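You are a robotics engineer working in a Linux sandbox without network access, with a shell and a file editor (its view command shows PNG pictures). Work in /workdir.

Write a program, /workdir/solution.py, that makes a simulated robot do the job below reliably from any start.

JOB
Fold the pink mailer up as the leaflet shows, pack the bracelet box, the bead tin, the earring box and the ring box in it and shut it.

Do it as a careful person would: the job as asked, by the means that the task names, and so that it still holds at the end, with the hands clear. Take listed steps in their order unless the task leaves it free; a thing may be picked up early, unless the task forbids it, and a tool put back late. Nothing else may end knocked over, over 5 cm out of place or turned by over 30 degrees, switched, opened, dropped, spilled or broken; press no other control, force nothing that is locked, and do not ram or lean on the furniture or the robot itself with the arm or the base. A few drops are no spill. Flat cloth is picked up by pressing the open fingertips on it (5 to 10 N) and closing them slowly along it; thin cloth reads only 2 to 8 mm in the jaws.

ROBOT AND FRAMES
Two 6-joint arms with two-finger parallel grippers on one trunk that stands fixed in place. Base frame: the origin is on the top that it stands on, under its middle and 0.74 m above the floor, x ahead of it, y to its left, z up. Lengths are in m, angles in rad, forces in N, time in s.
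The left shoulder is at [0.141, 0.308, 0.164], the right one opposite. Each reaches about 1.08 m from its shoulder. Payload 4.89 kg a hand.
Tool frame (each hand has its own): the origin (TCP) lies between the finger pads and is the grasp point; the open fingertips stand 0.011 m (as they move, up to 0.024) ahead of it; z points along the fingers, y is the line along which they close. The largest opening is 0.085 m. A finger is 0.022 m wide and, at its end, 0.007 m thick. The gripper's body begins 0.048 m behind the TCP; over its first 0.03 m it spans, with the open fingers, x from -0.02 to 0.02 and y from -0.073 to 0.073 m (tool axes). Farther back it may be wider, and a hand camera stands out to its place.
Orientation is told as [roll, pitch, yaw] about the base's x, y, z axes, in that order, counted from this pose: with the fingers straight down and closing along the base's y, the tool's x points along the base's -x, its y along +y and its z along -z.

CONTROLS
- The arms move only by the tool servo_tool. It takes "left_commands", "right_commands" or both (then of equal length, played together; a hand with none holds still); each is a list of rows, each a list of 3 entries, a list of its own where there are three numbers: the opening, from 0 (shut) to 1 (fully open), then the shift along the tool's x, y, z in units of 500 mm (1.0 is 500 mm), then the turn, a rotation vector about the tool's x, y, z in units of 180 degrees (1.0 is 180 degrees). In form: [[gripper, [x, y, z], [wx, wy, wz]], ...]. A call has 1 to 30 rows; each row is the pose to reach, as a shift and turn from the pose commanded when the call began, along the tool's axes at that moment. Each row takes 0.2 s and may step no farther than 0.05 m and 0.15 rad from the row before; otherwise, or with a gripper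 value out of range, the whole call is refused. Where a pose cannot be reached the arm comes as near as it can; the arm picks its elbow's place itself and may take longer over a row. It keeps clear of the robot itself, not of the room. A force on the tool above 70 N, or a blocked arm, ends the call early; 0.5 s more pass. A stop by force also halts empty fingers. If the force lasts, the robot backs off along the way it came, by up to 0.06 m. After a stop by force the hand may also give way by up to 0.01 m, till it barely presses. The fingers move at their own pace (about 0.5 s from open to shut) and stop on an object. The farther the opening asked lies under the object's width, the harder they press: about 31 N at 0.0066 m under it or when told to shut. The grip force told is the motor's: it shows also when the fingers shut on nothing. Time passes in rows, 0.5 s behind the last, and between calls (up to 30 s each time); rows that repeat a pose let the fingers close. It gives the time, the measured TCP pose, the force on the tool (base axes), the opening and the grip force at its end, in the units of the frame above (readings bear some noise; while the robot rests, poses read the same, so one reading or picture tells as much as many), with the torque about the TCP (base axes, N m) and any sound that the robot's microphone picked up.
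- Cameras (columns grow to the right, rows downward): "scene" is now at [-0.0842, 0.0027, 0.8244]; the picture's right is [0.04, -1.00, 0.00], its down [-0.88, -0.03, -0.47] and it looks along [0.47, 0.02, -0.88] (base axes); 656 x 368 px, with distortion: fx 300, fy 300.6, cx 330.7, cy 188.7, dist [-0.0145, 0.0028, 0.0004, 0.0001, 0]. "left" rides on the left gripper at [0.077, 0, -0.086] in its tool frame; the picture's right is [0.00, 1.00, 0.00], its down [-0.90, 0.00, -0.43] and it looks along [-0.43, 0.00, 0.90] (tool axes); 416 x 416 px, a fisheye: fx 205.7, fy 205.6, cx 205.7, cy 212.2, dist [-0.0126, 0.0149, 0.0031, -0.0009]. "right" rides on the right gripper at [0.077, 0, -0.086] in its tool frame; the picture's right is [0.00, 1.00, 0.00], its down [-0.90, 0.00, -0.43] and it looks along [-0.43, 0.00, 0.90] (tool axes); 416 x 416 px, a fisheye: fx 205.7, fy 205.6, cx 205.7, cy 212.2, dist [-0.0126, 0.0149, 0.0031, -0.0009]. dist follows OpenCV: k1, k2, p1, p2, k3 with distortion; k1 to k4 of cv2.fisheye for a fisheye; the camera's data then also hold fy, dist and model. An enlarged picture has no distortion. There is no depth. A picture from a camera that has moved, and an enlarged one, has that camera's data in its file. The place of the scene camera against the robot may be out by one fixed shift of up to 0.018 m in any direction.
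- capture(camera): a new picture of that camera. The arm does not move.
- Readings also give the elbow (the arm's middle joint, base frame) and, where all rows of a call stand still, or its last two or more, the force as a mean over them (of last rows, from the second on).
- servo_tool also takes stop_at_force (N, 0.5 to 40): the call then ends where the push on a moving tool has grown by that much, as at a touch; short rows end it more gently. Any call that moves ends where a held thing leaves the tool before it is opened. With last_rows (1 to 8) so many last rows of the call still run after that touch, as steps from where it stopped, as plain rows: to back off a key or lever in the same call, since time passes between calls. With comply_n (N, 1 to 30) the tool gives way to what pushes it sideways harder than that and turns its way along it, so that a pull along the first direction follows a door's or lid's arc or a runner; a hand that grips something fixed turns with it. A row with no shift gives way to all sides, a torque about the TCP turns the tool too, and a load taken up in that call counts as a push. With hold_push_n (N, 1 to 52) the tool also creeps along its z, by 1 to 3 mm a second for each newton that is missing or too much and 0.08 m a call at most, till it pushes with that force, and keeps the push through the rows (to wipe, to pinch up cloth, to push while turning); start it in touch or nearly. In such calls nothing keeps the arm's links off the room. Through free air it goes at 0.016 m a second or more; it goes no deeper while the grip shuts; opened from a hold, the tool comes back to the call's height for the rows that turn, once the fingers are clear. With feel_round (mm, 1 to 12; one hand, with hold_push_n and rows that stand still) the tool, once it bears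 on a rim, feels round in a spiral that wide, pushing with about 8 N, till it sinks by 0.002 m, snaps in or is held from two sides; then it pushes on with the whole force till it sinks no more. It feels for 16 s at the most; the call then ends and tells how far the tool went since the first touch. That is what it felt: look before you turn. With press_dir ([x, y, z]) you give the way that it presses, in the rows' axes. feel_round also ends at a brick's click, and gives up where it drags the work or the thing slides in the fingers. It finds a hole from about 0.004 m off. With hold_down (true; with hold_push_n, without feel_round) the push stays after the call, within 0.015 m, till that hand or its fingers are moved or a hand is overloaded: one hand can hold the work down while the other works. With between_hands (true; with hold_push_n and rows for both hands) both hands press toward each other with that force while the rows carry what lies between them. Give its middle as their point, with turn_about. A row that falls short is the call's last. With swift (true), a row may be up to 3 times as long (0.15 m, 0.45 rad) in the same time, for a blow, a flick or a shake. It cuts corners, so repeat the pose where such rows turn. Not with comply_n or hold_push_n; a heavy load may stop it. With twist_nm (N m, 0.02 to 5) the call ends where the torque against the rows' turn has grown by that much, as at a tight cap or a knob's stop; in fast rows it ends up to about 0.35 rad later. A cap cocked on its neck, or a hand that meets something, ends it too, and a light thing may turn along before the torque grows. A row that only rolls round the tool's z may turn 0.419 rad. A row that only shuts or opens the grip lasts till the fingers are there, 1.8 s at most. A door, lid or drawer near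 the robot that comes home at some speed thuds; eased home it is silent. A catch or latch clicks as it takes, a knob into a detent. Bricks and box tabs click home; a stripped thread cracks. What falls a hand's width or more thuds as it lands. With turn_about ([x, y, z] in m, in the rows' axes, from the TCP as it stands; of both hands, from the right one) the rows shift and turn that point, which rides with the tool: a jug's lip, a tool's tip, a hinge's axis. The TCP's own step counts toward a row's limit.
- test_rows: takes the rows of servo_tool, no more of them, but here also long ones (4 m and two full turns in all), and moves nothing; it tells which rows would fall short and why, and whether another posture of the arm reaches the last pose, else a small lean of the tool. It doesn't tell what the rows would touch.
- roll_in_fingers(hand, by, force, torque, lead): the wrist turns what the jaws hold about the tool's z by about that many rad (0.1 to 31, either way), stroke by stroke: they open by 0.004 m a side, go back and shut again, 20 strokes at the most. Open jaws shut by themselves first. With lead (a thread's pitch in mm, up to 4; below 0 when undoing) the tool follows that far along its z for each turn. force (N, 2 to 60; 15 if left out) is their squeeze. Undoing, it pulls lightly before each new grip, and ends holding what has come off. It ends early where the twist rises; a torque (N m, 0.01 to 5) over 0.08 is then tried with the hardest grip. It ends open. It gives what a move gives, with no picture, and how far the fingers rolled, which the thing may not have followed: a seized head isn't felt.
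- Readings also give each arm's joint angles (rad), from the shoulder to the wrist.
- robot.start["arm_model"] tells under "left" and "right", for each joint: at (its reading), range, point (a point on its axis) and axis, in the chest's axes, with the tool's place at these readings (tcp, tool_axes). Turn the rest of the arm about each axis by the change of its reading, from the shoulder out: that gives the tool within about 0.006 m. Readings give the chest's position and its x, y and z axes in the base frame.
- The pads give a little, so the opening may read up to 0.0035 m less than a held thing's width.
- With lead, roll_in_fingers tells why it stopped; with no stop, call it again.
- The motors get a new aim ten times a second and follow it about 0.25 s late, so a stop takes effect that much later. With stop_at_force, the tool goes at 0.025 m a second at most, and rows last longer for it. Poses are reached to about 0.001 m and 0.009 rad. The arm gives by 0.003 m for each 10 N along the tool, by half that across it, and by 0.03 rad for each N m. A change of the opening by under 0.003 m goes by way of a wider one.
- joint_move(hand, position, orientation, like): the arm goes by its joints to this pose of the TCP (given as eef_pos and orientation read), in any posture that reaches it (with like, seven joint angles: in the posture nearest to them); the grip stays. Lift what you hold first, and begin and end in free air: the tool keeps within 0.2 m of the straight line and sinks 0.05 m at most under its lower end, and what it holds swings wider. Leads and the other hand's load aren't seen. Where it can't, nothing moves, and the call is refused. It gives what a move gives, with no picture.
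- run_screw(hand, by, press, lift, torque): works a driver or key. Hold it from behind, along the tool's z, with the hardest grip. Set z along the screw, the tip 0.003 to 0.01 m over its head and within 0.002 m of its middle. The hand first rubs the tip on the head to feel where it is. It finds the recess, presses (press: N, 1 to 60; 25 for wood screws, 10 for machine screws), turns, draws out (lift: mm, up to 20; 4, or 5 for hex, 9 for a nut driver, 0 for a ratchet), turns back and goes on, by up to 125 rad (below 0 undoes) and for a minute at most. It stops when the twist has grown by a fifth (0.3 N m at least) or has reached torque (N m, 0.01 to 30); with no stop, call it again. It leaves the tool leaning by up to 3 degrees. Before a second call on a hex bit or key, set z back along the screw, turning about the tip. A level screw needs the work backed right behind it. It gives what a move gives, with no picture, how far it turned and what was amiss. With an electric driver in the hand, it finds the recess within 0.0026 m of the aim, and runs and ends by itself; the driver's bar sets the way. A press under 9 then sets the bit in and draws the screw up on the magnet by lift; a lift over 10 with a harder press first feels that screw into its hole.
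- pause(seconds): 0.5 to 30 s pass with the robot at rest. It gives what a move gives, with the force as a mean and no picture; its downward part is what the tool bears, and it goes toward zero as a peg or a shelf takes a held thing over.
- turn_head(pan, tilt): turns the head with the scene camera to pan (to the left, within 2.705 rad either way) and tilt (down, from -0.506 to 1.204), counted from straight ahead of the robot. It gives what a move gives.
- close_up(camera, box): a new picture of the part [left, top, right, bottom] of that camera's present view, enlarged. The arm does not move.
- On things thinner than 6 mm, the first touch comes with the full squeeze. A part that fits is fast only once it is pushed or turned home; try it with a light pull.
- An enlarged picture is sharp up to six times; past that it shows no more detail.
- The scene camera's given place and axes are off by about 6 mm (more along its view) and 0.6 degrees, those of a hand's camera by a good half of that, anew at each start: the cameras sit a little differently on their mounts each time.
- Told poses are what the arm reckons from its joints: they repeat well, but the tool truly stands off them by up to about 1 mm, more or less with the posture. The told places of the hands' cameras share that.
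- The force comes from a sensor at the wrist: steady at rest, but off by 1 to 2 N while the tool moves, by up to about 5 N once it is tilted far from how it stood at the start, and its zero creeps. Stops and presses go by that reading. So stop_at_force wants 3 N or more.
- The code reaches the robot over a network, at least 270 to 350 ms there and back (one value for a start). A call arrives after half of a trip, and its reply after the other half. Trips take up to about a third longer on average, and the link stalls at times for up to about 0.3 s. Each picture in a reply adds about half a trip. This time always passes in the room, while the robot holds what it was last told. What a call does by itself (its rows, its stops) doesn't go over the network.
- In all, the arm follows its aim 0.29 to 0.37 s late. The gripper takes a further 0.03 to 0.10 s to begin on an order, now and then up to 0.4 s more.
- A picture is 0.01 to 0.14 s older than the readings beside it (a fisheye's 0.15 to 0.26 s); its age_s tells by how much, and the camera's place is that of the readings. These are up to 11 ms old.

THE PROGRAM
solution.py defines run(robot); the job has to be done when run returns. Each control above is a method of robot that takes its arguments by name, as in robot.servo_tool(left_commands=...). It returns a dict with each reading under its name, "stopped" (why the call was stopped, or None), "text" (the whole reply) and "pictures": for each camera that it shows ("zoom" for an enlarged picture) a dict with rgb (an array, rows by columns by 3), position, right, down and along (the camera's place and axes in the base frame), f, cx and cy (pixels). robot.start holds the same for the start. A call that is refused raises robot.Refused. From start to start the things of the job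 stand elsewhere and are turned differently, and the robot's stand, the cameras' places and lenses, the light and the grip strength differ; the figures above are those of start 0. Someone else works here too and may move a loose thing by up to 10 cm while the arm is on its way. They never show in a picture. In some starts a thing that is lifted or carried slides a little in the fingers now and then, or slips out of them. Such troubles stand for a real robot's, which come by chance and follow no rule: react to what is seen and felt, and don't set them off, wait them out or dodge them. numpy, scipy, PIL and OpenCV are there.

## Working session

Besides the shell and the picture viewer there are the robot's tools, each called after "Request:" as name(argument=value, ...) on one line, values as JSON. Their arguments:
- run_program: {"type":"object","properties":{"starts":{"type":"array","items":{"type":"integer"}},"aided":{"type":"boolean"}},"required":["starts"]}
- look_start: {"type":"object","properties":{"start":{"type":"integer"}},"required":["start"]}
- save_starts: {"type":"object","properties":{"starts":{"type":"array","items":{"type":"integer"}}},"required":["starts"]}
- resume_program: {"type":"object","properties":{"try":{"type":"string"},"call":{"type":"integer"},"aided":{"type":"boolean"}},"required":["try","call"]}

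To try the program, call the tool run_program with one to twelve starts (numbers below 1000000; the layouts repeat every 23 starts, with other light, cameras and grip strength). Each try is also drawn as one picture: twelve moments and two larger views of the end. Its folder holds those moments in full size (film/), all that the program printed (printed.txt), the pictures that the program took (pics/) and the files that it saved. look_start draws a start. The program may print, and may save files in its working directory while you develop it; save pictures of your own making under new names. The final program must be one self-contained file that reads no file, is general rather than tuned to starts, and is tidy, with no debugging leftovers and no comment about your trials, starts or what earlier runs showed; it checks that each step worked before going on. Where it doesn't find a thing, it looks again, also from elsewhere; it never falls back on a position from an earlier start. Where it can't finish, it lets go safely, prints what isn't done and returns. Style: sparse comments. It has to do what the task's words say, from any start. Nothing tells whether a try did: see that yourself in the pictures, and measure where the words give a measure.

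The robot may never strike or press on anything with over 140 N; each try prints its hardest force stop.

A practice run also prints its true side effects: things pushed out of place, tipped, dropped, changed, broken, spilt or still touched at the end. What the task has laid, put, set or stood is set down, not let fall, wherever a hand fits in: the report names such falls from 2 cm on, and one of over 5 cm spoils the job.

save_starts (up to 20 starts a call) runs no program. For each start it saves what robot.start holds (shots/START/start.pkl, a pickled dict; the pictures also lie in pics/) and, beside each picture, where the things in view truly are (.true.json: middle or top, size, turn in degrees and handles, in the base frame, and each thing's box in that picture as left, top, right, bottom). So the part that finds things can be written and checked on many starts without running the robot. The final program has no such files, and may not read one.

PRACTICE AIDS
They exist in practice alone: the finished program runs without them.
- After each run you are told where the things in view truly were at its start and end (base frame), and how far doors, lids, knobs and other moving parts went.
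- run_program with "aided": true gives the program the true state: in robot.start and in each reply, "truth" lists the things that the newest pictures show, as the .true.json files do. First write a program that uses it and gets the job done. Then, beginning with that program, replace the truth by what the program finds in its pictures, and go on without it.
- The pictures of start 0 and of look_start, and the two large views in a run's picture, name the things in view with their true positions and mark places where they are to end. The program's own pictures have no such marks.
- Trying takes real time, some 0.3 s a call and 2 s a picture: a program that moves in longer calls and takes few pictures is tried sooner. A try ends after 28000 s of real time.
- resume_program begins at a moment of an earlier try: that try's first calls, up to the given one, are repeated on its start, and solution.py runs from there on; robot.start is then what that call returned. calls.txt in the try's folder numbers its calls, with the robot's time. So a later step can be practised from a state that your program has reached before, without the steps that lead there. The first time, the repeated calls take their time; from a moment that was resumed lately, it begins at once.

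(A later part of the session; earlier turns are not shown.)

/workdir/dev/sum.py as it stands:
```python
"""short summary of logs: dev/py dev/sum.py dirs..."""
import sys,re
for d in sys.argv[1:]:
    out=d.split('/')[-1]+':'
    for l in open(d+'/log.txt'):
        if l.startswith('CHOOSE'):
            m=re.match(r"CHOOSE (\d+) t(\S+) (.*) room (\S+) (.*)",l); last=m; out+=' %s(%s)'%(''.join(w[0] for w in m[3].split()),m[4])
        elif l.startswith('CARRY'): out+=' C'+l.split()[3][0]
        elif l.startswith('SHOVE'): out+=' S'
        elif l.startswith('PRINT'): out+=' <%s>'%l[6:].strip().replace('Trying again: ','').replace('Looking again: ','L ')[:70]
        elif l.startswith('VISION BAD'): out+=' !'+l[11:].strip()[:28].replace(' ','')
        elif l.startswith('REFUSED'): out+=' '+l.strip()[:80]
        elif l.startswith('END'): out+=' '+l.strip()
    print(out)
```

Request:
run_program(starts=[47,25,26,27,28,30,33,81,37,40,41,45], aided=true)

```text
start 47: the program ran to its end; ended at 726 s after 302 calls; force stops 0; side effects: none; picture: runs/041_start47/film.png
truly, at the start (base frame, m): pink mailer middle [0.056, 0.175, 0.001], turned -106.0 degrees; bracelet box middle [0.13, -0.206, 0.016], turned 96.0 degrees; pink mailer inside top [0.06, 0.174, 0.002], turned -106.0 degrees; bead tin middle [0.206, -0.196, 0.017], turned 93.0 degrees; earring box middle [0.285, -0.185, 0.017], turned 102.0 degrees; ring box middle [0.364, -0.174, 0.017], turned 94.0 degrees; mailer leaflet middle [0.494, 0.173, 0.133], turned -79.0 degrees; purple beaded t-shirt middle [0.584, -0.201, 0.034], its own corners (two of the hem, then the upper outer ends) [[0.505, -0.209, 0.001], [0.576, -0.197, 0.001], [0.633, -0.298, 0.001], [0.53, -0.125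, 0.001]], the middle of its top edge [0.671, -0.225, 0.008], 20% lying open; pink mailer tuck flap middle [0.301, 0.104, 0.001], turned to -0.0 degrees (shut 90.0, open 0.0); pink mailer left lid wing middle [0.251, 0.223, 0.001], turned to 0.0 degrees (shut 90.0, open 0.0); pink mailer lid middle [0.222, 0.127, 0.001], turned to -0.0 degrees (shut 90.0, open 0.0)
truly, at the end (base frame, m): pink mailer middle [0.221, 0.151, 0.001], turned 120.0 degrees; bracelet box middle [0.13, -0.206, 0.016], turned 96.0 degrees; pink mailer inside top [0.217, 0.149, 0.002], turned 120.0 degrees; bead tin middle [0.206, -0.196, 0.017], turned 93.0 degrees; earring box middle [0.285, -0.185, 0.017], turned 102.0 degrees; ring box middle [0.364, -0.174, 0.017], turned 94.0 degrees; mailer leaflet middle [0.494, 0.173, 0.133], turned -79.0 degrees; teal beaded t-shirt middle [0.576, 0.501, 0.034], its own corners (two of the hem, then the upper outer ends) [[0.655, 0.509, 0.001], [0.584, 0.497, 0.001], [0.527, 0.599, 0.001], [0.63, 0.426, 0.001]], the middle of its top edge [0.489, 0.525, 0.008], 20% lying open; pink mailer right front ear middle [0.207, 0.241, 0.032], turned to 86.2 degrees (shut 90.0, open 0.0); pink mailer front wall middle [0.271, 0.18, 0.032], turned to 86.8 degrees (shut 90.0, open 0.0)
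truly, parts that move: pink mailer tuck flap turns from 90 (shut) to 0 (open) degrees: -0 at the start, -1.3 to 6.5 on the way, -1.3 at the end; pink mailer left lid wing turns from 90 (shut) to 0 (open) degrees: 0 at the start, -0.6 to 0.2 on the way, -0.5 at the end; pink mailer lid turns from 90 (shut) to 0 (open) degrees: -0 at the start, -65 to 13.8 on the way, -37 at the end; pink mailer back wall turns from 90 (shut) to 0 (open) degrees: -0 at the start, -0.1 to 146.7 on the way, 67.4 at the end; pink mailer left back ear turns from 90 (shut) to 0 (open) degrees: 0 at the start, -20.8 to 146.4 on the way, 86.7 at the end; pink mailer right lid wing turns from 90 (shut) to 0 (open) degrees: 0 at the start, 0 to 0 on the way, -0 at the end; pink mailer right back ear turns from 90 (shut) to 0 (open) degrees: 0 at the start, -20.8 to 148.5 on the way, 86.5 at the end; pink mailer left outer wall turns from 90 (shut) to 0 (open) degrees: -0 at the start, -0.5 to 0.7 on the way, -0 at the end
FAILED the left front ear would not go

start 25: the program ran to its end; ended at 948 s after 419 calls; force stops 0; side effects: none; picture: runs/041_start25/film.png
truly, at the start (base frame, m): pink mailer middle [0.246, -0.152, 0.001], turned 81.0 degrees; bracelet box middle [0.286, 0.389, 0.016], turned -20.0 degrees; pink mailer inside top [0.242, -0.151, 0.002], turned 81.0 degrees; bead tin middle [0.262, 0.316, 0.017], turned -23.0 degrees; earring box middle [0.237, 0.24, 0.017], turned -14.0 degrees; ring box middle [0.212, 0.164, 0.017], turned -22.0 degrees; pink mailer right front ear middle [0.347, -0.058, 0.001], turned to -0.0 degrees (shut 90.0, open 0.0); pink mailer front wall middle [0.331, -0.165, 0.001], turned to 0.0 degrees (shut 90.0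, open 0.0); pink mailer right outer wall middle [0.264, -0.036, 0.001], turned to -0.0 degrees (shut 90.0, open 0.0); pink mailer right wall top middle [0.269, -0.003, 0.001], turned to 0.0 degrees (shut 90.0, open 0.0); pink mailer right inner wall middle [0.274, 0.029, 0.001], turned to 0.0 degrees (shut 90.0, open 0.0); pink mailer left front ear middle [0.313, -0.272, 0.001], turned to -0.0 degrees (shut 90.0, open 0.0); order tray middle [0.248, 0.273, 0.006], turned -18.0 degrees
truly, at the end (base frame, m): pink mailer middle [0.263, -0.125, 0.001], turned -64.0 degrees; pink mailer inside top [0.267, -0.123, 0.002], turned -64.0 degrees; pink mailer right wall top middle [0.299, -0.201, 0.063], turned to 89.6 degrees (shut 90.0, open 0.0); pink mailer right outer wall middle [0.3, -0.203, 0.032], turned to 89.6 degrees (shut 90.0, open 0.0); pink mailer right lid wing middle [0.296, -0.195, 0.038], turned to 91.7 degrees (shut 90.0, open 0.0); pink mailer right inner wall middle [0.298, -0.198, 0.033], turned to 89.8 degrees (shut 90.0, open 0.0); order tray middle [0.248, 0.273, 0.006], turned -18.0 degrees
truly, parts that move: pink mailer right front ear turns from 90 (shut) to 0 (open) degrees: -0 at the start, -19.4 to 150.8 on the way, 89.5 at the end; pink mailer front wall turns from 90 (shut) to 0 (open) degrees: 0 at the start, 0 to 146.3 on the way, 89.1 at the end; pink mailer right outer wall turns from 90 (shut) to 0 (open) degrees: -0 at the start, -0.1 to 90.4 on the way, 89.6 at the end; pink mailer right wall top turns from 90 (shut) to 0 (open) degrees: 0 at the start, -0.1 to 102.4 on the way, 89.6 at the end; pink mailer right inner wall turns from 90 (shut) to 0 (open) degrees: 0 at the start, 0 to 99.9 on the way, 89.8 at the end;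 pink mailer left front ear turns from 90 (shut) to 0 (open) degrees: -0 at the start, -19.4 to 145.3 on the way, 89.5 at the end; pink mailer right back ear turns from 90 (shut) to 0 (open) degrees: 0 at the start, -20.4 to 148.1 on the way, 89.5 at the end; pink mailer back wall turns from 90 (shut) to 0 (open) degrees: -0 at the start, -0 to 146.6 on the way, 91.2 at the end
The mailer is folded, packed and shut.

start 26: the program ran to its end; ended at 619 s after 262 calls; force stops 0; side effects: none; picture: runs/041_start26/film.png
truly, at the start (base frame, m): pink mailer middle [0.041, 0.151, 0.001], turned -83.0 degrees; bracelet box middle [0.276, -0.382, 0.016], turned -165.0 degrees; pink mailer inside top [0.045, 0.152, 0.002], turned -83.0 degrees; bead tin middle [0.254, -0.309, 0.017], turned -168.0 degrees; earring box middle [0.23, -0.232, 0.017], turned -159.0 degrees; ring box middle [0.207, -0.156, 0.017], turned -167.0 degrees; mailer leaflet middle [0.496, 0.154, 0.133], turned -90.0 degrees; purple beaded t-shirt middle [0.584, -0.201, 0.034], its own corners (two of the hem, then the upper outer ends) [[0.505, -0.209, 0.001], [0.576, -0.197, 0.001], [0.633, -0.298, 0.001], [0.53, -0.125, 0.001]], the middle of its top edge [0.671, -0.225, 0.008], 20% lying open; pink mailer right lid wing middle [0.225, 0.071, 0.001], turned to 0.0 degrees (shut 90.0, open 0.0); pink mailer tuck flap middle [0.294, 0.181, 0.001], turned to -0.0 degrees (shut 90.0, open 0.0); order tray middle [0.241, -0.266, 0.006], turned -163.0 degrees; pink mailer lid middle [0.212, 0.171, 0.001], turned to -0.0 degrees (shut 90.0, open 0.0); pink mailer right back ear middle [0.138, 0.054, 0.001], turned to 0.0 degrees (shut 90.0, open 0.0)
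truly, at the end (base frame, m): pink mailer middle [0.242, 0.135, 0.001], turned 111.0 degrees; bracelet box middle [0.276, -0.382, 0.016], turned -165.0 degrees; pink mailer inside top [0.238, 0.134, 0.002], turned 111.0 degrees; bead tin middle [0.254, -0.309, 0.017], turned -168.0 degrees; earring box middle [0.23, -0.232, 0.017], turned -159.0 degrees; ring box middle [0.207, -0.156, 0.017], turned -167.0 degrees; teal beaded t-shirt middle [0.576, 0.501, 0.034], its own corners (two of the hem, then the upper outer ends) [[0.655, 0.509, 0.001], [0.584, 0.497, 0.001], [0.527, 0.599, 0.001], [0.63, 0.426, 0.001]], the middle of its top edge [0.489, 0.525, 0.008], 20% lying open; mailer leaflet middle [0.496, 0.154, 0.133], turned -90.0 degrees; pink mailer right front ear middle [0.241, 0.226, 0.031], turned to 87.7 degrees (shut 90.0, open 0.0); order tray middle [0.241, -0.266, 0.006], turned -163.0 degrees; pink mailer front wall middle [0.295, 0.156, 0.032], turned to 87.8 degrees (shut 90.0, open 0.0)
truly, parts that move: pink mailer right lid wing turns from 90 (shut) to 0 (open) degrees: 0 at the start, 0 to 0.1 on the way, 0.1 at the end; pink mailer tuck flap turns from 90 (shut) to 0 (open) degrees: -0 at the start, -0 to 4.7 on the way, 1.2 at the end; pink mailer lid turns from 90 (shut) to 0 (open) degrees: -0 at the start, -60.8 to 13.6 on the way, -31.7 at the end; pink mailer right back ear turns from 90 (shut) to 0 (open) degrees: 0 at the start, -9.8 to 146.4 on the way, 86.1 at the end; pink mailer back wall turns from 90 (shut) to 0 (open) degrees: -0 at the start, -0 to 142.7 on the way, 66.5 at the end; pink mailer left lid wing turns from 90 (shut) to 0 (open) degrees: 0 at the start, 0 to 0.1 on the way, 0.1 at the end; pink mailer left back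 ear turns from 90 (shut) to 0 (open) degrees: 0 at the start, -9.8 to 147.3 on the way, 86 at the end; pink mailer right outer wall turns from 90 (shut) to 0 (open) degrees: -0 at the start, -0 to 0.7 on the way, 0.3 at the end
FAILED the left front ear would not go

start 27: the program ran to its end; ended at 904 s after 404 calls; force stops 0; side effects: none; picture: runs/041_start27/film.png
truly, at the start (base frame, m): pink mailer middle [0.216, -0.151, 0.001], turned 66.0 degrees; bracelet box middle [0.246, 0.231, 0.016], turned -100.0 degrees; pink mailer inside top [0.212, -0.149, 0.002], turned 66.0 degrees; bead tin middle [0.17, 0.242, 0.017], turned -103.0 degrees; earring box middle [0.09, 0.253, 0.017], turned -94.0 degrees; ring box middle [0.011, 0.264, 0.017], turned -102.0 degrees; pink mailer right front ear middle [0.338, -0.087, 0.001], turned to -0.0 degrees (shut 90.0, open 0.0); pink mailer right inner wall middle [0.29, 0.016, 0.001], turned to 0.0 degrees (shut 90.0, open 0.0); pink mailer right wall top middle [0.277, -0.014, 0.001], turned to 0.0 degrees (shut 90.0, open 0.0); pink mailer right outer wall middle [0.263, -0.044, 0.001], turned to -0.0 degrees (shut 90.0, open 0.0)
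truly, at the end (base frame, m): pink mailer inside top [0.27, -0.148, 0.002], turned -80.0 degrees; pink mailer right wall top middle [0.28, -0.232, 0.063], turned to 91.8 degrees (shut 90.0, open 0.0); pink mailer right lid wing middle [0.279, -0.225, 0.038], turned to 90.8 degrees (shut 90.0, open 0.0); pink mailer right outer wall middle [0.281, -0.234, 0.032], turned to 89.6 degrees (shut 90.0, open 0.0); pink mailer right inner wall middle [0.28, -0.229, 0.032], turned to 87.5 degrees (shut 90.0, open 0.0); pink mailer lid middle [0.266, -0.149, 0.061], turned to 90.6 degrees (shut 90.0, open 0.0)
truly, parts that move: pink mailer right front ear turns from 90 (shut) to 0 (open) degrees: -0 at the start, -24.2 to 148.2 on the way, 89.5 at the end; pink mailer right inner wall turns from 90 (shut) to 0 (open) degrees: 0 at the start, 0 to 109.1 on the way, 87.5 at the end; pink mailer right wall top turns from 90 (shut) to 0 (open) degrees: 0 at the start, 0 to 100.2 on the way, 91.8 at the end; pink mailer right outer wall turns from 90 (shut) to 0 (open) degrees: -0 at the start, -0 to 90.4 on the way, 89.6 at the end; pink mailer right back ear turns from 90 (shut) to 0 (open) degrees: 0 at the start, -21.4 to 147.3 on the way, 89.5 at the end; pink mailer front wall turns from 90 (shut) to 0 (open) degrees: 0 at the start, 0 to 147.9 on the way, 89.1 at the end; pink mailer back wall turns from 90 (shut) to 0 (open) degrees: -0 at the start, -0 to 146.9 on the way, 91.2 at the end; pink mailer right lid wing turns from 90 (shut) to 0 (open) degrees: 0 at the start, 0 to 172 on the way, 90.8 at the end
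The mailer is folded, packed and shut.

start 28: the program ran to its end; ended at 994 s after 459 calls; force stops 0; side effects: none; picture: runs/041_start28/film.png
truly, at the start (base frame, m): pink mailer middle [0.096, 0.15, 0.001], turned -95.0 degrees; bracelet box middle [0.308, -0.281, 0.016], turned -89.0 degrees; pink mailer inside top [0.1, 0.15, 0.002], turned -95.0 degrees; bead tin middle [0.232, -0.285, 0.017], turned -92.0 degrees; earring box middle [0.152, -0.288, 0.017], turned -83.0 degrees; ring box middle [0.072, -0.292, 0.017], turned -91.0 degrees; mailer leaflet middle [0.49, 0.128, 0.133], turned -101.0 degrees; purple beaded t-shirt middle [0.584, -0.201, 0.034], its own corners (two of the hem, then the upper outer ends) [[0.505, -0.209, 0.001], [0.576, -0.197, 0.001], [0.633, -0.298, 0.001], [0.53, -0.125, 0.001]], the middle of its top edge [0.671, -0.225, 0.008], 20% lying open; pink mailer tuck flap middle [0.351, 0.129, 0.001], turned to -0.0 degrees (shut 90.0, open 0.0); pink mailer right lid wing middle [0.261, 0.035, 0.001], turned to 0.0 degrees (shut 90.0, open 0.0); pink mailer lid middle [0.269, 0.136, 0.001], turned to -0.0 degrees (shut 90.0, open 0.0); pink mailer right back ear middle [0.172, 0.035, 0.001], turned to 0.0 degrees (shut 90.0, open 0.0); pink mailer back wall middle [0.183, 0.143, 0.001], turned to -0.0 degrees (shut 90.0, open 0.0); pink mailer left lid wing middle [0.278, 0.236, 0.001], turned to 0.0 degrees (shut 90.0, open 0.0); order tray middle [0.187, -0.287, 0.006], turned -87.0 degrees
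truly, at the end (base frame, m): pink mailer inside top [0.236, -0.046, 0.002], turned -102.0 degrees; teal beaded t-shirt middle [0.576, 0.501, 0.034], its own corners (two of the hem, then the upper outer ends) [[0.655, 0.509, 0.001], [0.584, 0.497, 0.001], [0.527, 0.599, 0.001], [0.63, 0.426, 0.001]], the middle of its top edge [0.489, 0.525, 0.008], 20% lying open; mailer leaflet middle [0.49, 0.128, 0.133], turned -101.0 degrees; order tray middle [0.187, -0.287, 0.006], turned -87.0 degrees
truly, parts that move: pink mailer tuck flap turns from 90 (shut) to 0 (open) degrees: -0 at the start, -0.1 to 110 on the way, 85.4 at the end; pink mailer right lid wing turns from 90 (shut) to 0 (open) degrees: 0 at the start, 0 to 171.9 on the way, 92.8 at the end; pink mailer lid turns from 90 (shut) to 0 (open) degrees: -0 at the start, -61 to 94 on the way, 94 at the end; pink mailer right back ear turns from 90 (shut) to 0 (open) degrees: 0 at the start, -10 to 145.6 on the way, 89.5 at the end; pink mailer back wall turns from 90 (shut) to 0 (open) degrees: -0 at the start, -0.1 to 142.9 on the way, 88.2 at the end; pink mailer left lid wing turns from 90 (shut) to 0 (open) degrees: 0 at the start, 0 to 172 on the way, 91.3 at the end; pink mailer left back ear turns from 90 (shut) to 0 (open) degrees: 0 at the start, -10 to 149.3 on the way, 89.5 at the end; pink mailer left outer wall turns from 90 (shut) to 0 (open) degrees: -0 at the start, -0 to 90.4 on the way, 89.6 at the end
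The mailer is folded, packed and shut.

start 30: the program ran to its end; ended at 733 s after 296 calls; force stops 0; side effects: none; picture: runs/041_start30/film.png
truly, at the start (base frame, m): pink mailer middle [0.043, 0.153, 0.001], turned -78.0 degrees; bracelet box middle [0.212, -0.079, 0.016], turned 18.0 degrees; pink mailer inside top [0.047, 0.154, 0.002], turned -78.0 degrees; bead tin middle [0.238, -0.151, 0.017], turned 15.0 degrees; earring box middle [0.265, -0.227, 0.017], turned 24.0 degrees; ring box middle [0.292, -0.302, 0.017], turned 16.0 degrees; mailer leaflet middle [0.459, 0.148, 0.133], turned -91.0 degrees; purple beaded t-shirt middle [0.584, -0.201, 0.034], its own corners (two of the hem, then the upper outer ends) [[0.505, -0.209, 0.001], [0.576, -0.197, 0.001], [0.633, -0.299, 0.001], [0.529, -0.125, 0.001]], the middle of its top edge [0.671, -0.225, 0.008], 20% lying open; pink mailer tuck flap middle [0.293, 0.205, 0.001], turned to -0.0 degrees (shut 90.0, open 0.0)
truly, at the end (base frame, m): pink mailer middle [0.129, 0.184, 0.001], turned -153.0 degrees; bracelet box middle [0.212, -0.079, 0.016], turned 18.0 degrees; pink mailer inside top [0.131, 0.181, 0.002], turned -153.0 degrees; bead tin middle [0.238, -0.151, 0.017], turned 15.0 degrees; earring box middle [0.265, -0.227, 0.017], turned 24.0 degrees; ring box middle [0.292, -0.302, 0.017], turned 16.0 degrees; teal beaded t-shirt middle [0.576, 0.501, 0.034], its own corners (two of the hem, then the upper outer ends) [[0.655, 0.509, 0.001], [0.584, 0.497, 0.001], [0.527, 0.599, 0.001], [0.631, 0.425, 0.001]], the middle of its top edge [0.489, 0.525, 0.008], 20% lying open; mailer leaflet middle [0.459, 0.148, 0.133], turned -91.0 degrees; pink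 mailer left lid wing middle [0.27, 0.131, 0.1], turned to -0.9 degrees (shut 90.0, open 0.0); pink mailer left inner wall middle [0.292, 0.268, 0.001], turned to -0.1 degrees (shut 90.0, open 0.0); pink mailer left front ear middle [0.168, 0.296, 0.029], turned to -83.0 degrees (shut 90.0, open 0.0); pink mailer left wall top middle [0.263, 0.253, 0.001], turned to -0.1 degrees (shut 90.0, open 0.0); pink mailer left back ear middle [0.223, 0.188, 0.036], turned to 85.1 degrees (shut 90.0, open 0.0)
truly, parts that move: pink mailer tuck flap turns from 90 (shut) to 0 (open) degrees: -0 at the start, -1.1 to 5.8 on the way, -0.7 at the end; pink mailer lid turns from 90 (shut) to 0 (open) degrees: -0 at the start, -57.3 to 14 on the way, -29.4 at the end; pink mailer back wall turns from 90 (shut) to 0 (open) degrees: -0 at the start, -0.1 to 146.3 on the way, 74.7 at the end; pink mailer right lid wing turns from 90 (shut) to 0 (open) degrees: 0 at the start, -5 to 0 on the way, -5 at the end; pink mailer right back ear turns from 90 (shut) to 0 (open) degrees: 0 at the start, -19.8 to 147.2 on the way, 86.3 at the end; pink mailer left lid wing turns from 90 (shut) to 0 (open) degrees: 0 at the start, -1.3 to 0.2 on the way, -0.9 at the end; pink mailer left back ear turns from 90 (shut) to 0 (open) degrees: 0 at the start, -24.5 to 145.4 on the way, 85.1 at the end; pink mailer right outer wall turns from 90 (shut) to 0 (open) degrees: -0 at the start, -0 to 0.8 on the way, 0.1 at the end
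FAILED the left front ear would not go

start 33: the program ran to its end; ended at 639 s after 262 calls; force stops 0; side effects: none; picture: runs/041_start33/film.png
truly, at the start (base frame, m): pink mailer middle [0.045, 0.178, 0.001], turned -72.0 degrees; bracelet box middle [0.187, -0.261, 0.016], turned 106.0 degrees; pink mailer inside top [0.049, 0.179, 0.002], turned -72.0 degrees; bead tin middle [0.26, -0.237, 0.017], turned 103.0 degrees; earring box middle [0.336, -0.211, 0.017], turned 112.0 degrees; ring box middle [0.412, -0.186, 0.017], turned 104.0 degrees; mailer leaflet middle [0.454, 0.167, 0.133], turned -84.0 degrees; purple beaded t-shirt middle [0.584, -0.201, 0.034], its own corners (two of the hem, then the upper outer ends) [[0.505, -0.209, 0.001], [0.576, -0.197, 0.001], [0.633, -0.298, 0.001], [0.53, -0.125, 0.001]], the middle of its top edge [0.671, -0.225, 0.008], 20% lying open; order tray middle [0.303, -0.222, 0.006], turned 108.0 degrees
truly, at the end (base frame, m): pink mailer middle [0.166, -0.1, 0.001], turned -166.0 degrees; pink mailer inside top [0.166, -0.104, 0.002], turned -166.0 degrees; earring box middle [0.336, -0.211, 0.017], turned 112.0 degrees; ring box middle [0.412, -0.186, 0.017], turned 104.0 degrees; pink mailer right front ear middle [0.075, -0.087, 0.032], turned to 87.3 degrees (shut 90.0, open 0.0); pink mailer right back ear middle [0.093, -0.162, 0.037], turned to 86.2 degrees (shut 90.0, open 0.0); pink mailer front wall middle [0.152, -0.043, 0.032], turned to 85.9 degrees (shut 90.0, open 0.0); pink mailer back wall middle [0.181, -0.165, 0.03], turned to 69.1 degrees (shut 90.0, open 0.0); pink mailer right outer wall middle [0.052, -0.127, 0.001], turned to 0.0 degrees (shut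 90.0, open 0.0); pink mailer right lid wing middle [0.097, -0.243, 0.093], turned to 0.3 degrees (shut 90.0, open 0.0); pink mailer lid middle [0.194, -0.218, 0.092], turned to -31.8 degrees (shut 90.0, open 0.0); pink mailer right wall top middle [0.019, -0.135, 0.001], turned to -0.0 degrees (shut 90.0, open 0.0); pink mailer left back ear middle [0.258, -0.122, 0.037], turned to 88.1 degrees (shut 90.0, open 0.0); pink mailer right inner wall middle [-0.012, -0.143, 0.001], turned to -0.0 degrees (shut 90.0, open 0.0); pink mailer left front ear middle [0.247, -0.003, 0.029], turned to -41.4 degrees (shut 90.0, open 0.0); pink mailer tuck flap middle [0.21, -0.282, 0.142], turned to -1.1 degrees (shut 90.0, open 0.0)
truly, parts that move: pink mailer back wall turns from 90 (shut) to 0 (open) degrees: -0 at the start, -0.1 to 146.8 on the way, 69.1 at the end; pink mailer right back ear turns from 90 (shut) to 0 (open) degrees: 0 at the start, -20.7 to 145.9 on the way, 86.2 at the end; pink mailer lid turns from 90 (shut) to 0 (open) degrees: -0 at the start, -57.3 to 13.8 on the way, -31.8 at the end; pink mailer right lid wing turns from 90 (shut) to 0 (open) degrees: 0 at the start, 0 to 0.4 on the way, 0.3 at the end; pink mailer right outer wall turns from 90 (shut) to 0 (open) degrees: -0 at the start, -0 to 0.7 on the way, 0 at the end; pink mailer tuck flap turns from 90 (shut) to 0 (open) degrees: -0 at the start, -1.3 to 4.8 on the way, -1.1 at the end; pink mailer right wall top turns from 90 (shut) to 0 (open) degrees: 0 at the start, 0 to 0.1 on the way, -0 at the end; pink mailer left back ear turns from 90 (shut) to 0 (open) degrees: 0 at the start, -20.7 to 148.5 on the way, 88.1 at the end
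FAILED the left front ear would not go

start 81: the program ran to its end; ended at 1019 s after 443 calls; force stops 0; side effects: none; picture: runs/041_start81/film.png
truly, at the start (base frame, m): pink mailer middle [0.247, -0.132, 0.001], turned 93.0 degrees; bracelet box middle [0.273, 0.222, 0.016], turned -104.0 degrees; pink mailer inside top [0.243, -0.133, 0.002], turned 93.0 degrees; bead tin middle [0.198, 0.238, 0.017], turned -107.0 degrees; earring box middle [0.12, 0.255, 0.017], turned -98.0 degrees; ring box middle [0.042, 0.273, 0.017], turned -106.0 degrees; pink mailer right front ear middle [0.327, -0.02, 0.001], turned to -0.0 degrees (shut 90.0, open 0.0); pink mailer front wall middle [0.334, -0.128, 0.001], turned to 0.0 degrees (shut 90.0, open 0.0); pink mailer left front ear middle [0.338, -0.236, 0.001], turned to -0.0 degrees (shut 90.0, open 0.0); pink mailer right outer wall middle [0.242, -0.016, 0.001], turned to -0.0 degrees (shut 90.0, open 0.0); pink mailer right wall top middle [0.24, 0.018, 0.001], turned to 0.0 degrees (shut 90.0, open 0.0); pink mailer right inner wall middle [0.239, 0.051, 0.001], turned to 0.0 degrees (shut 90.0, open 0.0); pink mailer left outer wall middle [0.253, -0.249, 0.001], turned to -0.0 degrees (shut 90.0, open 0.0)
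truly, at the end (base frame, m): pink mailer inside top [0.267, -0.147, 0.002], turned -79.0 degrees; pink mailer right wall top middle [0.279, -0.23, 0.063], turned to 89.9 degrees (shut 90.0, open 0.0); pink mailer right lid wing middle [0.277, -0.223, 0.038], turned to 91.3 degrees (shut 90.0, open 0.0); pink mailer right outer wall middle [0.279, -0.232, 0.032], turned to 89.6 degrees (shut 90.0, open 0.0); pink mailer right inner wall middle [0.278, -0.227, 0.033], turned to 89.4 degrees (shut 90.0, open 0.0); pink mailer lid middle [0.263, -0.148, 0.061], turned to 90.9 degrees (shut 90.0, open 0.0)
truly, parts that move: pink mailer right front ear turns from 90 (shut) to 0 (open) degrees: -0 at the start, -24.1 to 149.2 on the way, 89.5 at the end; pink mailer front wall turns from 90 (shut) to 0 (open) degrees: 0 at the start, 0 to 147.8 on the way, 89.3 at the end; pink mailer left front ear turns from 90 (shut) to 0 (open) degrees: -0 at the start, -24.1 to 147.5 on the way, 89.5 at the end; pink mailer right outer wall turns from 90 (shut) to 0 (open) degrees: -0 at the start, -0 to 90.4 on the way, 89.6 at the end; pink mailer right wall top turns from 90 (shut) to 0 (open) degrees: 0 at the start, -0.1 to 95.6 on the way, 89.9 at the end; pink mailer right inner wall turns from 90 (shut) to 0 (open) degrees: 0 at the start, -0.1 to 103.2 on the way, 89.4 at the end; pink mailer left outer wall turns from 90 (shut) to 0 (open) degrees: -0 at the start, -0 to 90.4 on the way, 89.6 at the end; pink mailer right back ear turns from 90 (shut) to 0 (open) degrees: 0 at the start, -19.2 to 146.6 on the way, 89.5 at the end
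Trying again: felt no edge
The mailer is folded, packed and shut.

start 37: the program ran to its end; ended at 910 s after 401 calls; force stops 0; side effects: none; picture: runs/041_start37/film.png
truly, at the start (base frame, m): pink mailer middle [0.221, -0.121, 0.001], turned 57.0 degrees; bracelet box middle [0.244, 0.267, 0.016], turned -96.0 degrees; pink mailer inside top [0.218, -0.119, 0.002], turned 57.0 degrees; bead tin middle [0.167, 0.272, 0.017], turned -99.0 degrees; earring box middle [0.088, 0.279, 0.017], turned -90.0 degrees; ring box middle [0.008, 0.285, 0.017], turned -98.0 degrees; pink mailer right inner wall middle [0.322, 0.032, 0.001], turned to 0.0 degrees (shut 90.0, open 0.0); pink mailer right wall top middle [0.304, 0.005, 0.001], turned to 0.0 degrees (shut 90.0, open 0.0); pink mailer right outer wall middle [0.286, -0.023, 0.001], turned to -0.0 degrees (shut 90.0, open 0.0); pink mailer right front ear middle [0.352, -0.077, 0.001], turned to -0.0 degrees (shut 90.0, open 0.0); pink mailer right back ear middle [0.209, 0.017, 0.001], turned to 0.0 degrees (shut 90.0, open 0.0); pink mailer front wall middle [0.294, -0.168, 0.001], turned to 0.0 degrees (shut 90.0, open 0.0); pink mailer right lid wing middle [0.131, 0.059, 0.001], turned to 0.0 degrees (shut 90.0, open 0.0); pink mailer back wall middle [0.148, -0.073, 0.001], turned to -0.0 degrees (shut 90.0, open 0.0)
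truly, at the end (base frame, m): pink mailer middle [0.259, -0.158, 0.001], turned -86.0 degrees; pink mailer inside top [0.263, -0.158, 0.002], turned -86.0 degrees; pink mailer right wall top middle [0.265, -0.242, 0.063], turned to 93.8 degrees (shut 90.0, open 0.0); pink mailer right lid wing middle [0.269, -0.234, 0.038], turned to 91.9 degrees (shut 90.0, open 0.0); pink mailer right outer wall middle [0.265, -0.244, 0.032], turned to 89.6 degrees (shut 90.0, open 0.0); pink mailer right inner wall middle [0.265, -0.239, 0.032], turned to 85.5 degrees (shut 90.0, open 0.0); pink mailer lid middle [0.264, -0.158, 0.061], turned to 95.0 degrees (shut 90.0, open 0.0); pink mailer back wall middle [0.317, -0.154, 0.032], turned to 86.8 degrees (shut 90.0, open 0.0)
truly, parts that move: pink mailer right inner wall turns from 90 (shut) to 0 (open) degrees: 0 at the start, -0.1 to 106 on the way, 85.5 at the end; pink mailer right wall top turns from 90 (shut) to 0 (open) degrees: 0 at the start, -0.1 to 102.1 on the way, 93.8 at the end; pink mailer right outer wall turns from 90 (shut) to 0 (open) degrees: -0 at the start, -0 to 90.4 on the way, 89.6 at the end; pink mailer right front ear turns from 90 (shut) to 0 (open) degrees: -0 at the start, -20.4 to 144.7 on the way, 89.5 at the end; pink mailer right back ear turns from 90 (shut) to 0 (open) degrees: 0 at the start, -18.8 to 148.1 on the way, 89.5 at the end; pink mailer front wall turns from 90 (shut) to 0 (open) degrees: 0 at the start, 0 to 146.6 on the way, 89.8 at the end; pink mailer right lid wing turns from 90 (shut) to 0 (open) degrees: 0 at the start, 0 to 172 on the way, 91.9 at the end; pink mailer back wall turns from 90 (shut) to 0 (open) degrees: -0 at the start, -0 to 146 on the way, 86.8 at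 the end
The mailer is folded, packed and shut.

start 40: the program ran to its end; ended at 870 s after 376 calls; force stops 3, the hardest at 80 N; side effects: none; picture: runs/041_start40/film.png
truly, at the start (base frame, m): pink mailer middle [0.071, 0.172, 0.001], turned -111.0 degrees; bracelet box middle [0.057, -0.227, 0.016], turned 91.0 degrees; pink mailer inside top [0.075, 0.171, 0.002], turned -111.0 degrees; bead tin middle [0.134, -0.222, 0.017], turned 88.0 degrees; earring box middle [0.214, -0.218, 0.017], turned 97.0 degrees; ring box middle [0.293, -0.213, 0.017], turned 89.0 degrees; mailer leaflet middle [0.478, 0.119, 0.133], turned -107.0 degrees; pink mailer tuck flap middle [0.31, 0.082, 0.001], turned to -0.0 degrees (shut 90.0, open 0.0); pink mailer right lid wing middle [0.198, 0.016, 0.001], turned to 0.0 degrees (shut 90.0, open 0.0); pink mailer lid middle [0.233, 0.111, 0.001], turned to -0.0 degrees (shut 90.0, open 0.0); purple beaded t-shirt middle [0.584, -0.201, 0.034], its own corners (two of the hem, then the upper outer ends) [[0.505, -0.209, 0.001], [0.576, -0.197, 0.001], [0.633, -0.298, 0.001], [0.53, -0.125, 0.001]], the middle of its top edge [0.671, -0.225, 0.008], 20% lying open; pink mailer left lid wing middle [0.269, 0.205, 0.001], turned to 0.0 degrees (shut 90.0, open 0.0); pink mailer right back ear middle [0.113, 0.041, 0.001], turned to 0.0 degrees (shut 90.0, open 0.0); order tray middle [0.179, -0.22, 0.006], turned 93.0 degrees; pink mailer back wall middle [0.152, 0.141, 0.001], turned to -0.0 degrees (shut 90.0, open 0.0)
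truly, at the end (base frame, m): pink mailer middle [0.214, 0.211, 0.001], turned -133.0 degrees; bracelet box middle [0.057, -0.227, 0.016], turned 91.0 degrees; pink mailer inside top [0.216, 0.209, 0.002], turned -133.0 degrees; bead tin middle [0.134, -0.222, 0.017], turned 88.0 degrees; earring box middle [0.214, -0.218, 0.017], turned 97.0 degrees; ring box middle [0.293, -0.213, 0.017], turned 89.0 degrees; pink mailer left lid wing middle [0.355, 0.217, 0.107], turned to 0.2 degrees (shut 90.0, open 0.0); pink mailer left inner wall middle [0.279, 0.283, 0.067], turned to 73.5 degrees (shut 90.0, open 0.0); pink mailer tuck flap middle [0.323, 0.11, 0.172], turned to -0.5 degrees (shut 90.0, open 0.0); pink mailer left front ear middle [0.235, 0.305, 0.039], turned to 89.3 degrees (shut 90.0, open 0.0); pink mailer left outer wall middle [0.285, 0.289, 0.025], turned to 51.5 degrees (shut 90.0, open 0.0); pink mailer left back ear middle [0.298, 0.249, 0.034], turned to 85.5 degrees (shut 90.0, open 0.0); teal beaded t-shirt middle [0.576, 0.501, 0.034], its own corners (two of the hem, then the upper outer ends) [[0.655, 0.509, 0.001], [0.584, 0.497, 0.001], [0.527, 0.599, 0.001], [0.63, 0.426, 0.001]], the middle of its top edge [0.489, 0.525, 0.008], 20% lying open; pink mailer lid middle [0.286, 0.144, 0.106], turned to -27.3 degrees (shut 90.0, open 0.0); mailer leaflet middle [0.478, 0.119, 0.133], turned -107.0 degrees; pink mailer back wall middle [0.258, 0.17, 0.032], turned to 80.4 degrees (shut 90.0, open 0.0)
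truly, parts that move: pink mailer tuck flap turns from 90 (shut) to 0 (open) degrees: -0 at the start, -1.3 to 4.7 on the way, -0.5 at the end; pink mailer right lid wing turns from 90 (shut) to 0 (open) degrees: 0 at the start, 0 to 0 on the way, -0 at the end; pink mailer lid turns from 90 (shut) to 0 (open) degrees: -0 at the start, -56.5 to 13.6 on the way, -27.3 at the end; pink mailer left lid wing turns from 90 (shut) to 0 (open) degrees: 0 at the start, 0 to 0.3 on the way, 0.2 at the end; pink mailer right back ear turns from 90 (shut) to 0 (open) degrees: 0 at the start, -21.6 to 148.2 on the way, 87.6 at the end; pink mailer back wall turns from 90 (shut) to 0 (open) degrees: -0 at the start, -0 to 147 on the way, 80.4 at the end; pink mailer left back ear turns from 90 (shut) to 0 (open) degrees: 0 at the start, -21.6 to 153 on the way, 85.5 at the end; pink mailer left outer wall turns from 90 (shut) to 0 (open) degrees: -0 at the start, -0.4 to 90.4 on the way, 51.5 at the end
Trying again: a move was stopped in row 3 (left hand): the force on the tool passed its limit at 80 N (the readings are from after the stop); the commanded pose is now the measured one
Trying again: the right hand missed the front wall
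Trying again: a move was stopped in row 4 (right hand): the force on the tool passed its limit at 73 N (the readings are from after the stop); the commanded pose is now the measured one
Trying again: a move was stopped in row 4 (right hand): the force on the tool passed its limit at 70 N (the readings are from after the stop); the commanded pose is now the measured one
Trying again: the right hand missed the front wall
FAILED the right outer wall would not go

start 41: the program ran to its end; ended at 598 s after 253 calls; force stops 0; side effects: none; picture: runs/041_start41/film.png
truly, at the start (base frame, m): pink mailer middle [0.078, 0.163, 0.001], turned -60.0 degrees; bracelet box middle [0.1, -0.24, 0.016], turned 111.0 degrees; pink mailer inside top [0.081, 0.165, 0.002], turned -60.0 degrees; bead tin middle [0.171, -0.209, 0.017], turned 108.0 degrees; earring box middle [0.244, -0.178, 0.017], turned 117.0 degrees; ring box middle [0.318, -0.146, 0.017], turned 109.0 degrees; mailer leaflet middle [0.47, 0.182, 0.133], turned -78.0 degrees; purple beaded t-shirt middle [0.584, -0.201, 0.034], its own corners (two of the hem, then the upper outer ends) [[0.505, -0.209, 0.001], [0.576, -0.197, 0.001], [0.633, -0.298, 0.001], [0.53, -0.125, 0.001]], the middle of its top edge [0.671, -0.225, 0.008], 20% lying open; pink mailer right lid wing middle [0.279, 0.163, 0.001], turned to 0.0 degrees (shut 90.0, open 0.0)
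truly, at the end (base frame, m): pink mailer middle [0.201, 0.156, 0.001], turned 120.0 degrees; bracelet box middle [0.1, -0.24, 0.016], turned 111.0 degrees; pink mailer inside top [0.197, 0.154, 0.002], turned 120.0 degrees; bead tin middle [0.171, -0.209, 0.017], turned 108.0 degrees; earring box middle [0.244, -0.178, 0.017], turned 117.0 degrees; ring box middle [0.318, -0.146, 0.017], turned 109.0 degrees; mailer leaflet middle [0.47, 0.182, 0.133], turned -78.0 degrees; teal beaded t-shirt middle [0.576, 0.501, 0.034], its own corners (two of the hem, then the upper outer ends) [[0.655, 0.509, 0.001], [0.584, 0.497, 0.001], [0.527, 0.599, 0.001], [0.63, 0.426, 0.001]], the middle of its top edge [0.489, 0.525, 0.008], 20% lying open; pink mailer right front ear middle [0.187, 0.245, 0.032], turned to 88.7 degrees (shut 90.0, open 0.0); pink mailer front wall middle [0.251, 0.185, 0.032], turned to 87.4 degrees (shut 90.0, open 0.0)
truly, parts that move: pink mailer right lid wing turns from 90 (shut) to 0 (open) degrees: 0 at the start, 0 to 0.1 on the way, 0.1 at the end; pink mailer back wall turns from 90 (shut) to 0 (open) degrees: -0 at the start, -0 to 147 on the way, 69.5 at the end; pink mailer lid turns from 90 (shut) to 0 (open) degrees: -0 at the start, -57 to 14.2 on the way, -29.7 at the end; pink mailer right back ear turns from 90 (shut) to 0 (open) degrees: 0 at the start, -21.6 to 147.4 on the way, 87.3 at the end; pink mailer tuck flap turns from 90 (shut) to 0 (open) degrees: -0 at the start, -1.3 to 6 on the way, -1.2 at the end; pink mailer left lid wing turns from 90 (shut) to 0 (open) degrees: 0 at the start, 0 to 0.1 on the way, 0.1 at the end; pink mailer left back ear turns from 90 (shut) to 0 (open) degrees: 0 at the start, -21.6 to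 149.4 on the way, 88 at the end; pink mailer right outer wall turns from 90 (shut) to 0 (open) degrees: -0 at the start, -0 to 0.3 on the way, 0.1 at the end
FAILED the left front ear would not go

start 45: the program ran to its end; ended at 995 s after 439 calls; force stops 0; side effects: none; picture: runs/041_start45/film.png
truly, at the start (base frame, m): pink mailer middle [0.217, -0.175, 0.001], turned 79.0 degrees; bracelet box middle [0.008, 0.267, 0.016], turned 64.0 degrees; pink mailer inside top [0.213, -0.174, 0.002], turned 79.0 degrees; bead tin middle [0.078, 0.236, 0.017], turned 61.0 degrees; earring box middle [0.151, 0.204, 0.017], turned 70.0 degrees; ring box middle [0.225, 0.172, 0.017], turned 62.0 degrees; pink mailer right front ear middle [0.321, -0.085, 0.001], turned to -0.0 degrees (shut 90.0, open 0.0); pink mailer front wall middle [0.302, -0.191, 0.001], turned to 0.0 degrees (shut 90.0, open 0.0); pink mailer right wall top middle [0.246, -0.027, 0.001], turned to 0.0 degrees (shut 90.0, open 0.0); pink mailer right outer wall middle [0.239, -0.06, 0.001], turned to -0.0 degrees (shut 90.0, open 0.0); pink mailer right inner wall middle [0.252, 0.005, 0.001], turned to 0.0 degrees (shut 90.0, open 0.0); pink mailer left front ear middle [0.28, -0.297, 0.001], turned to -0.0 degrees (shut 90.0, open 0.0)
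truly, at the end (base frame, m): pink mailer middle [0.255, -0.164, 0.001], turned -90.0 degrees; pink mailer inside top [0.259, -0.164, 0.002], turned -90.0 degrees; pink mailer right wall top middle [0.255, -0.248, 0.063], turned to 91.5 degrees (shut 90.0, open 0.0); pink mailer right lid wing middle [0.256, -0.241, 0.038], turned to 90.8 degrees (shut 90.0, open 0.0); pink mailer right outer wall middle [0.255, -0.25, 0.032], turned to 89.6 degrees (shut 90.0, open 0.0); pink mailer right inner wall middle [0.255, -0.245, 0.032], turned to 87.9 degrees (shut 90.0, open 0.0); pink mailer lid middle [0.257, -0.164, 0.061], turned to 92.4 degrees (shut 90.0, open 0.0); pink mailer back wall middle [0.311, -0.164, 0.032], turned to 89.7 degrees (shut 90.0, open 0.0)
truly, parts that move: pink mailer right front ear turns from 90 (shut) to 0 (open) degrees: -0 at the start, -20.8 to 146.2 on the way, 89.5 at the end; pink mailer front wall turns from 90 (shut) to 0 (open) degrees: 0 at the start, 0 to 146.7 on the way, 89.9 at the end; pink mailer right wall top turns from 90 (shut) to 0 (open) degrees: 0 at the start, 0 to 92.1 on the way, 91.5 at the end; pink mailer right outer wall turns from 90 (shut) to 0 (open) degrees: -0 at the start, -0 to 90.4 on the way, 89.6 at the end; pink mailer right inner wall turns from 90 (shut) to 0 (open) degrees: 0 at the start, 0 to 107.8 on the way, 87.9 at the end; pink mailer left front ear turns from 90 (shut) to 0 (open) degrees: -0 at the start, -20.8 to 148.1 on the way, 89.5 at the end; pink mailer right back ear turns from 90 (shut) to 0 (open) degrees: 0 at the start, -19.6 to 149.9 on the way, 89.5 at the end; pink mailer back wall turns from 90 (shut) to 0 (open) degrees: -0 at the start, -0 to 146.3 on the way, 89.7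 at the end
Trying again: the fingers do not get round the earring box
The mailer is folded, packed and shut.
```

```bash
cd /workdir; dev/py dev/sum.py runs/041_start* | cut -c1-220 | head -150
```

```text
041_start25: fw(25) bw(-20) Cr bw(12) rfe(12) lbe(11) lfe(12) rbe(-20) Cr rbe(13) low(14) row(14) liw(8) riw(12) rw(13) lw(19) t(25) bb(16) bt(25) eb(25) rb(25) l(-20) Cr l(17) <The mailer is folded, packed and shut.> EN
041_start26: fw(-20) S fw(11) bw(-20) Cr !angle('frontear',-1) bw(15) rbe(-20) Cr rbe(25) rfe(18) lbe(-20) Cr lbe(22) lfe(18) lfe(8) lfe(8) lfe(-2) Cr lfe(15) lfe(8) <FAILED the left front ear would not go> END 260 t609/
041_start27: fw(25) bw(-20) Cr bw(19) rbe(16) rfe(19) lfe(18) lbe(-20) Cr lbe(19) low(12) row(19) liw(7) riw(17) rw(16) lw(25) t(25) bb(14) bt(25) eb(24) rb(25) l(-20) Cr l(14) <The mailer is folded, packed and shut.> EN
041_start28: fw(-20) S fw(15) bw(-18) Cl bw(14) rbe(-20) Cl rbe(25) rfe(18) lbe(-20) Cr lbe(14) lfe(-20) Cr lfe(14) low(14) row(-20) Cr row(24) riw(19) liw(-20) Cr liw(25) rw(18) lw(25) t(25) bb(18) bt(25) eb(19) rb(-20)
041_start30: fw(-20) S fw(15) bw(-20) Cr !angle('frontear',-1) bw(-15) Cl bw(-10) rbe(-20) Cl rbe(11) rfe(-13) Cr rfe(15) lfe(1) Cr lbe(-3) lfe(-1) Cr lfe(18) !angle('frontear',-1) lfe(13) lfe(10) lfe(3) lfe(5) <FAILED t
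041_start33: fw(-20) S fw(9) bw(-20) Cl !angle('frontear',-1) bw(-20) Cr bw(8) rbe(-20) Cr rbe(25) rfe(13) lbe(-20) Cr lbe(14) lfe(14) lfe(9) lfe(4) lfe(5) lfe(-6) Cl lfe(19) <FAILED the left front ear would not go> END 
041_start37: fw(25) bw(-20) Cr bw(25) rbe(14) rfe(25) lfe(6) lbe(-20) Cr lbe(16) low(17) row(12) liw(15) riw(15) rw(14) lw(24) t(25) bb(18) bt(25) eb(17) rb(14) l(-20) Cr l(17) <The mailer is folded, packed and shut.> EN
041_start40: fw(-5) S fw(9) bw(-14) Cl bw(0) rbe(-20) Cl rbe(12) rfe(-2) Cr rfe(13) lfe(7) lbe(-13) Cr lbe(-1) low(-6) Cr low(17) row(-20) Cr row(25) liw(-20) Cr liw(19) !angle('top',-1) !angle('inner',-1) liw(17) <a mov
041_start41: fw(-20) S fw(17) bw(-20) Cl !angle('frontear',-1) bw(2) rbe(-20) Cr rbe(25) rfe(8) lbe(-20) Cr lbe(21) lfe(14) lfe(4) lfe(-1) Cr lfe(18) lfe(16) lfe(3) <FAILED the left front ear would not go> END 251 t588/1
041_start45: fw(25) bw(-20) Cr bw(13) rbe(14) rfe(12) lfe(15) lbe(-20) Cr lbe(15) low(9) row(4) riw(14) liw(-20) Cr liw(18) rw(25) lw(25) t(25) bb(13) bt(25) eb(25) <the fingers do not get round the earring box> eb(25) r
041_start47: fw(-13) S fw(14) bw(1) Cr !angle('frontear',-1) bw(18) rbe(-20) Cl rbe(13) rfe(21) lfe(18) !angle('frontear',-1) lfe(10) lfe(0) Cr lbe(18) lfe(18) lfe(12) lfe(8) lfe(-2) Cr lfe(21) lfe(12) <FAILED the left f
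041_start81: fw(25) bw(-20) Cr bw(16) <felt no edge> bw(18) rfe(4) lbe(14) lfe(14) rbe(-20) Cr rbe(12) low(18) row(9) liw(7) riw(17) rw(17) lw(24) t(25) bb(19) bt(25) eb(25) rb(21) l(-20) Cr l(13) <The mailer is folded, 
```

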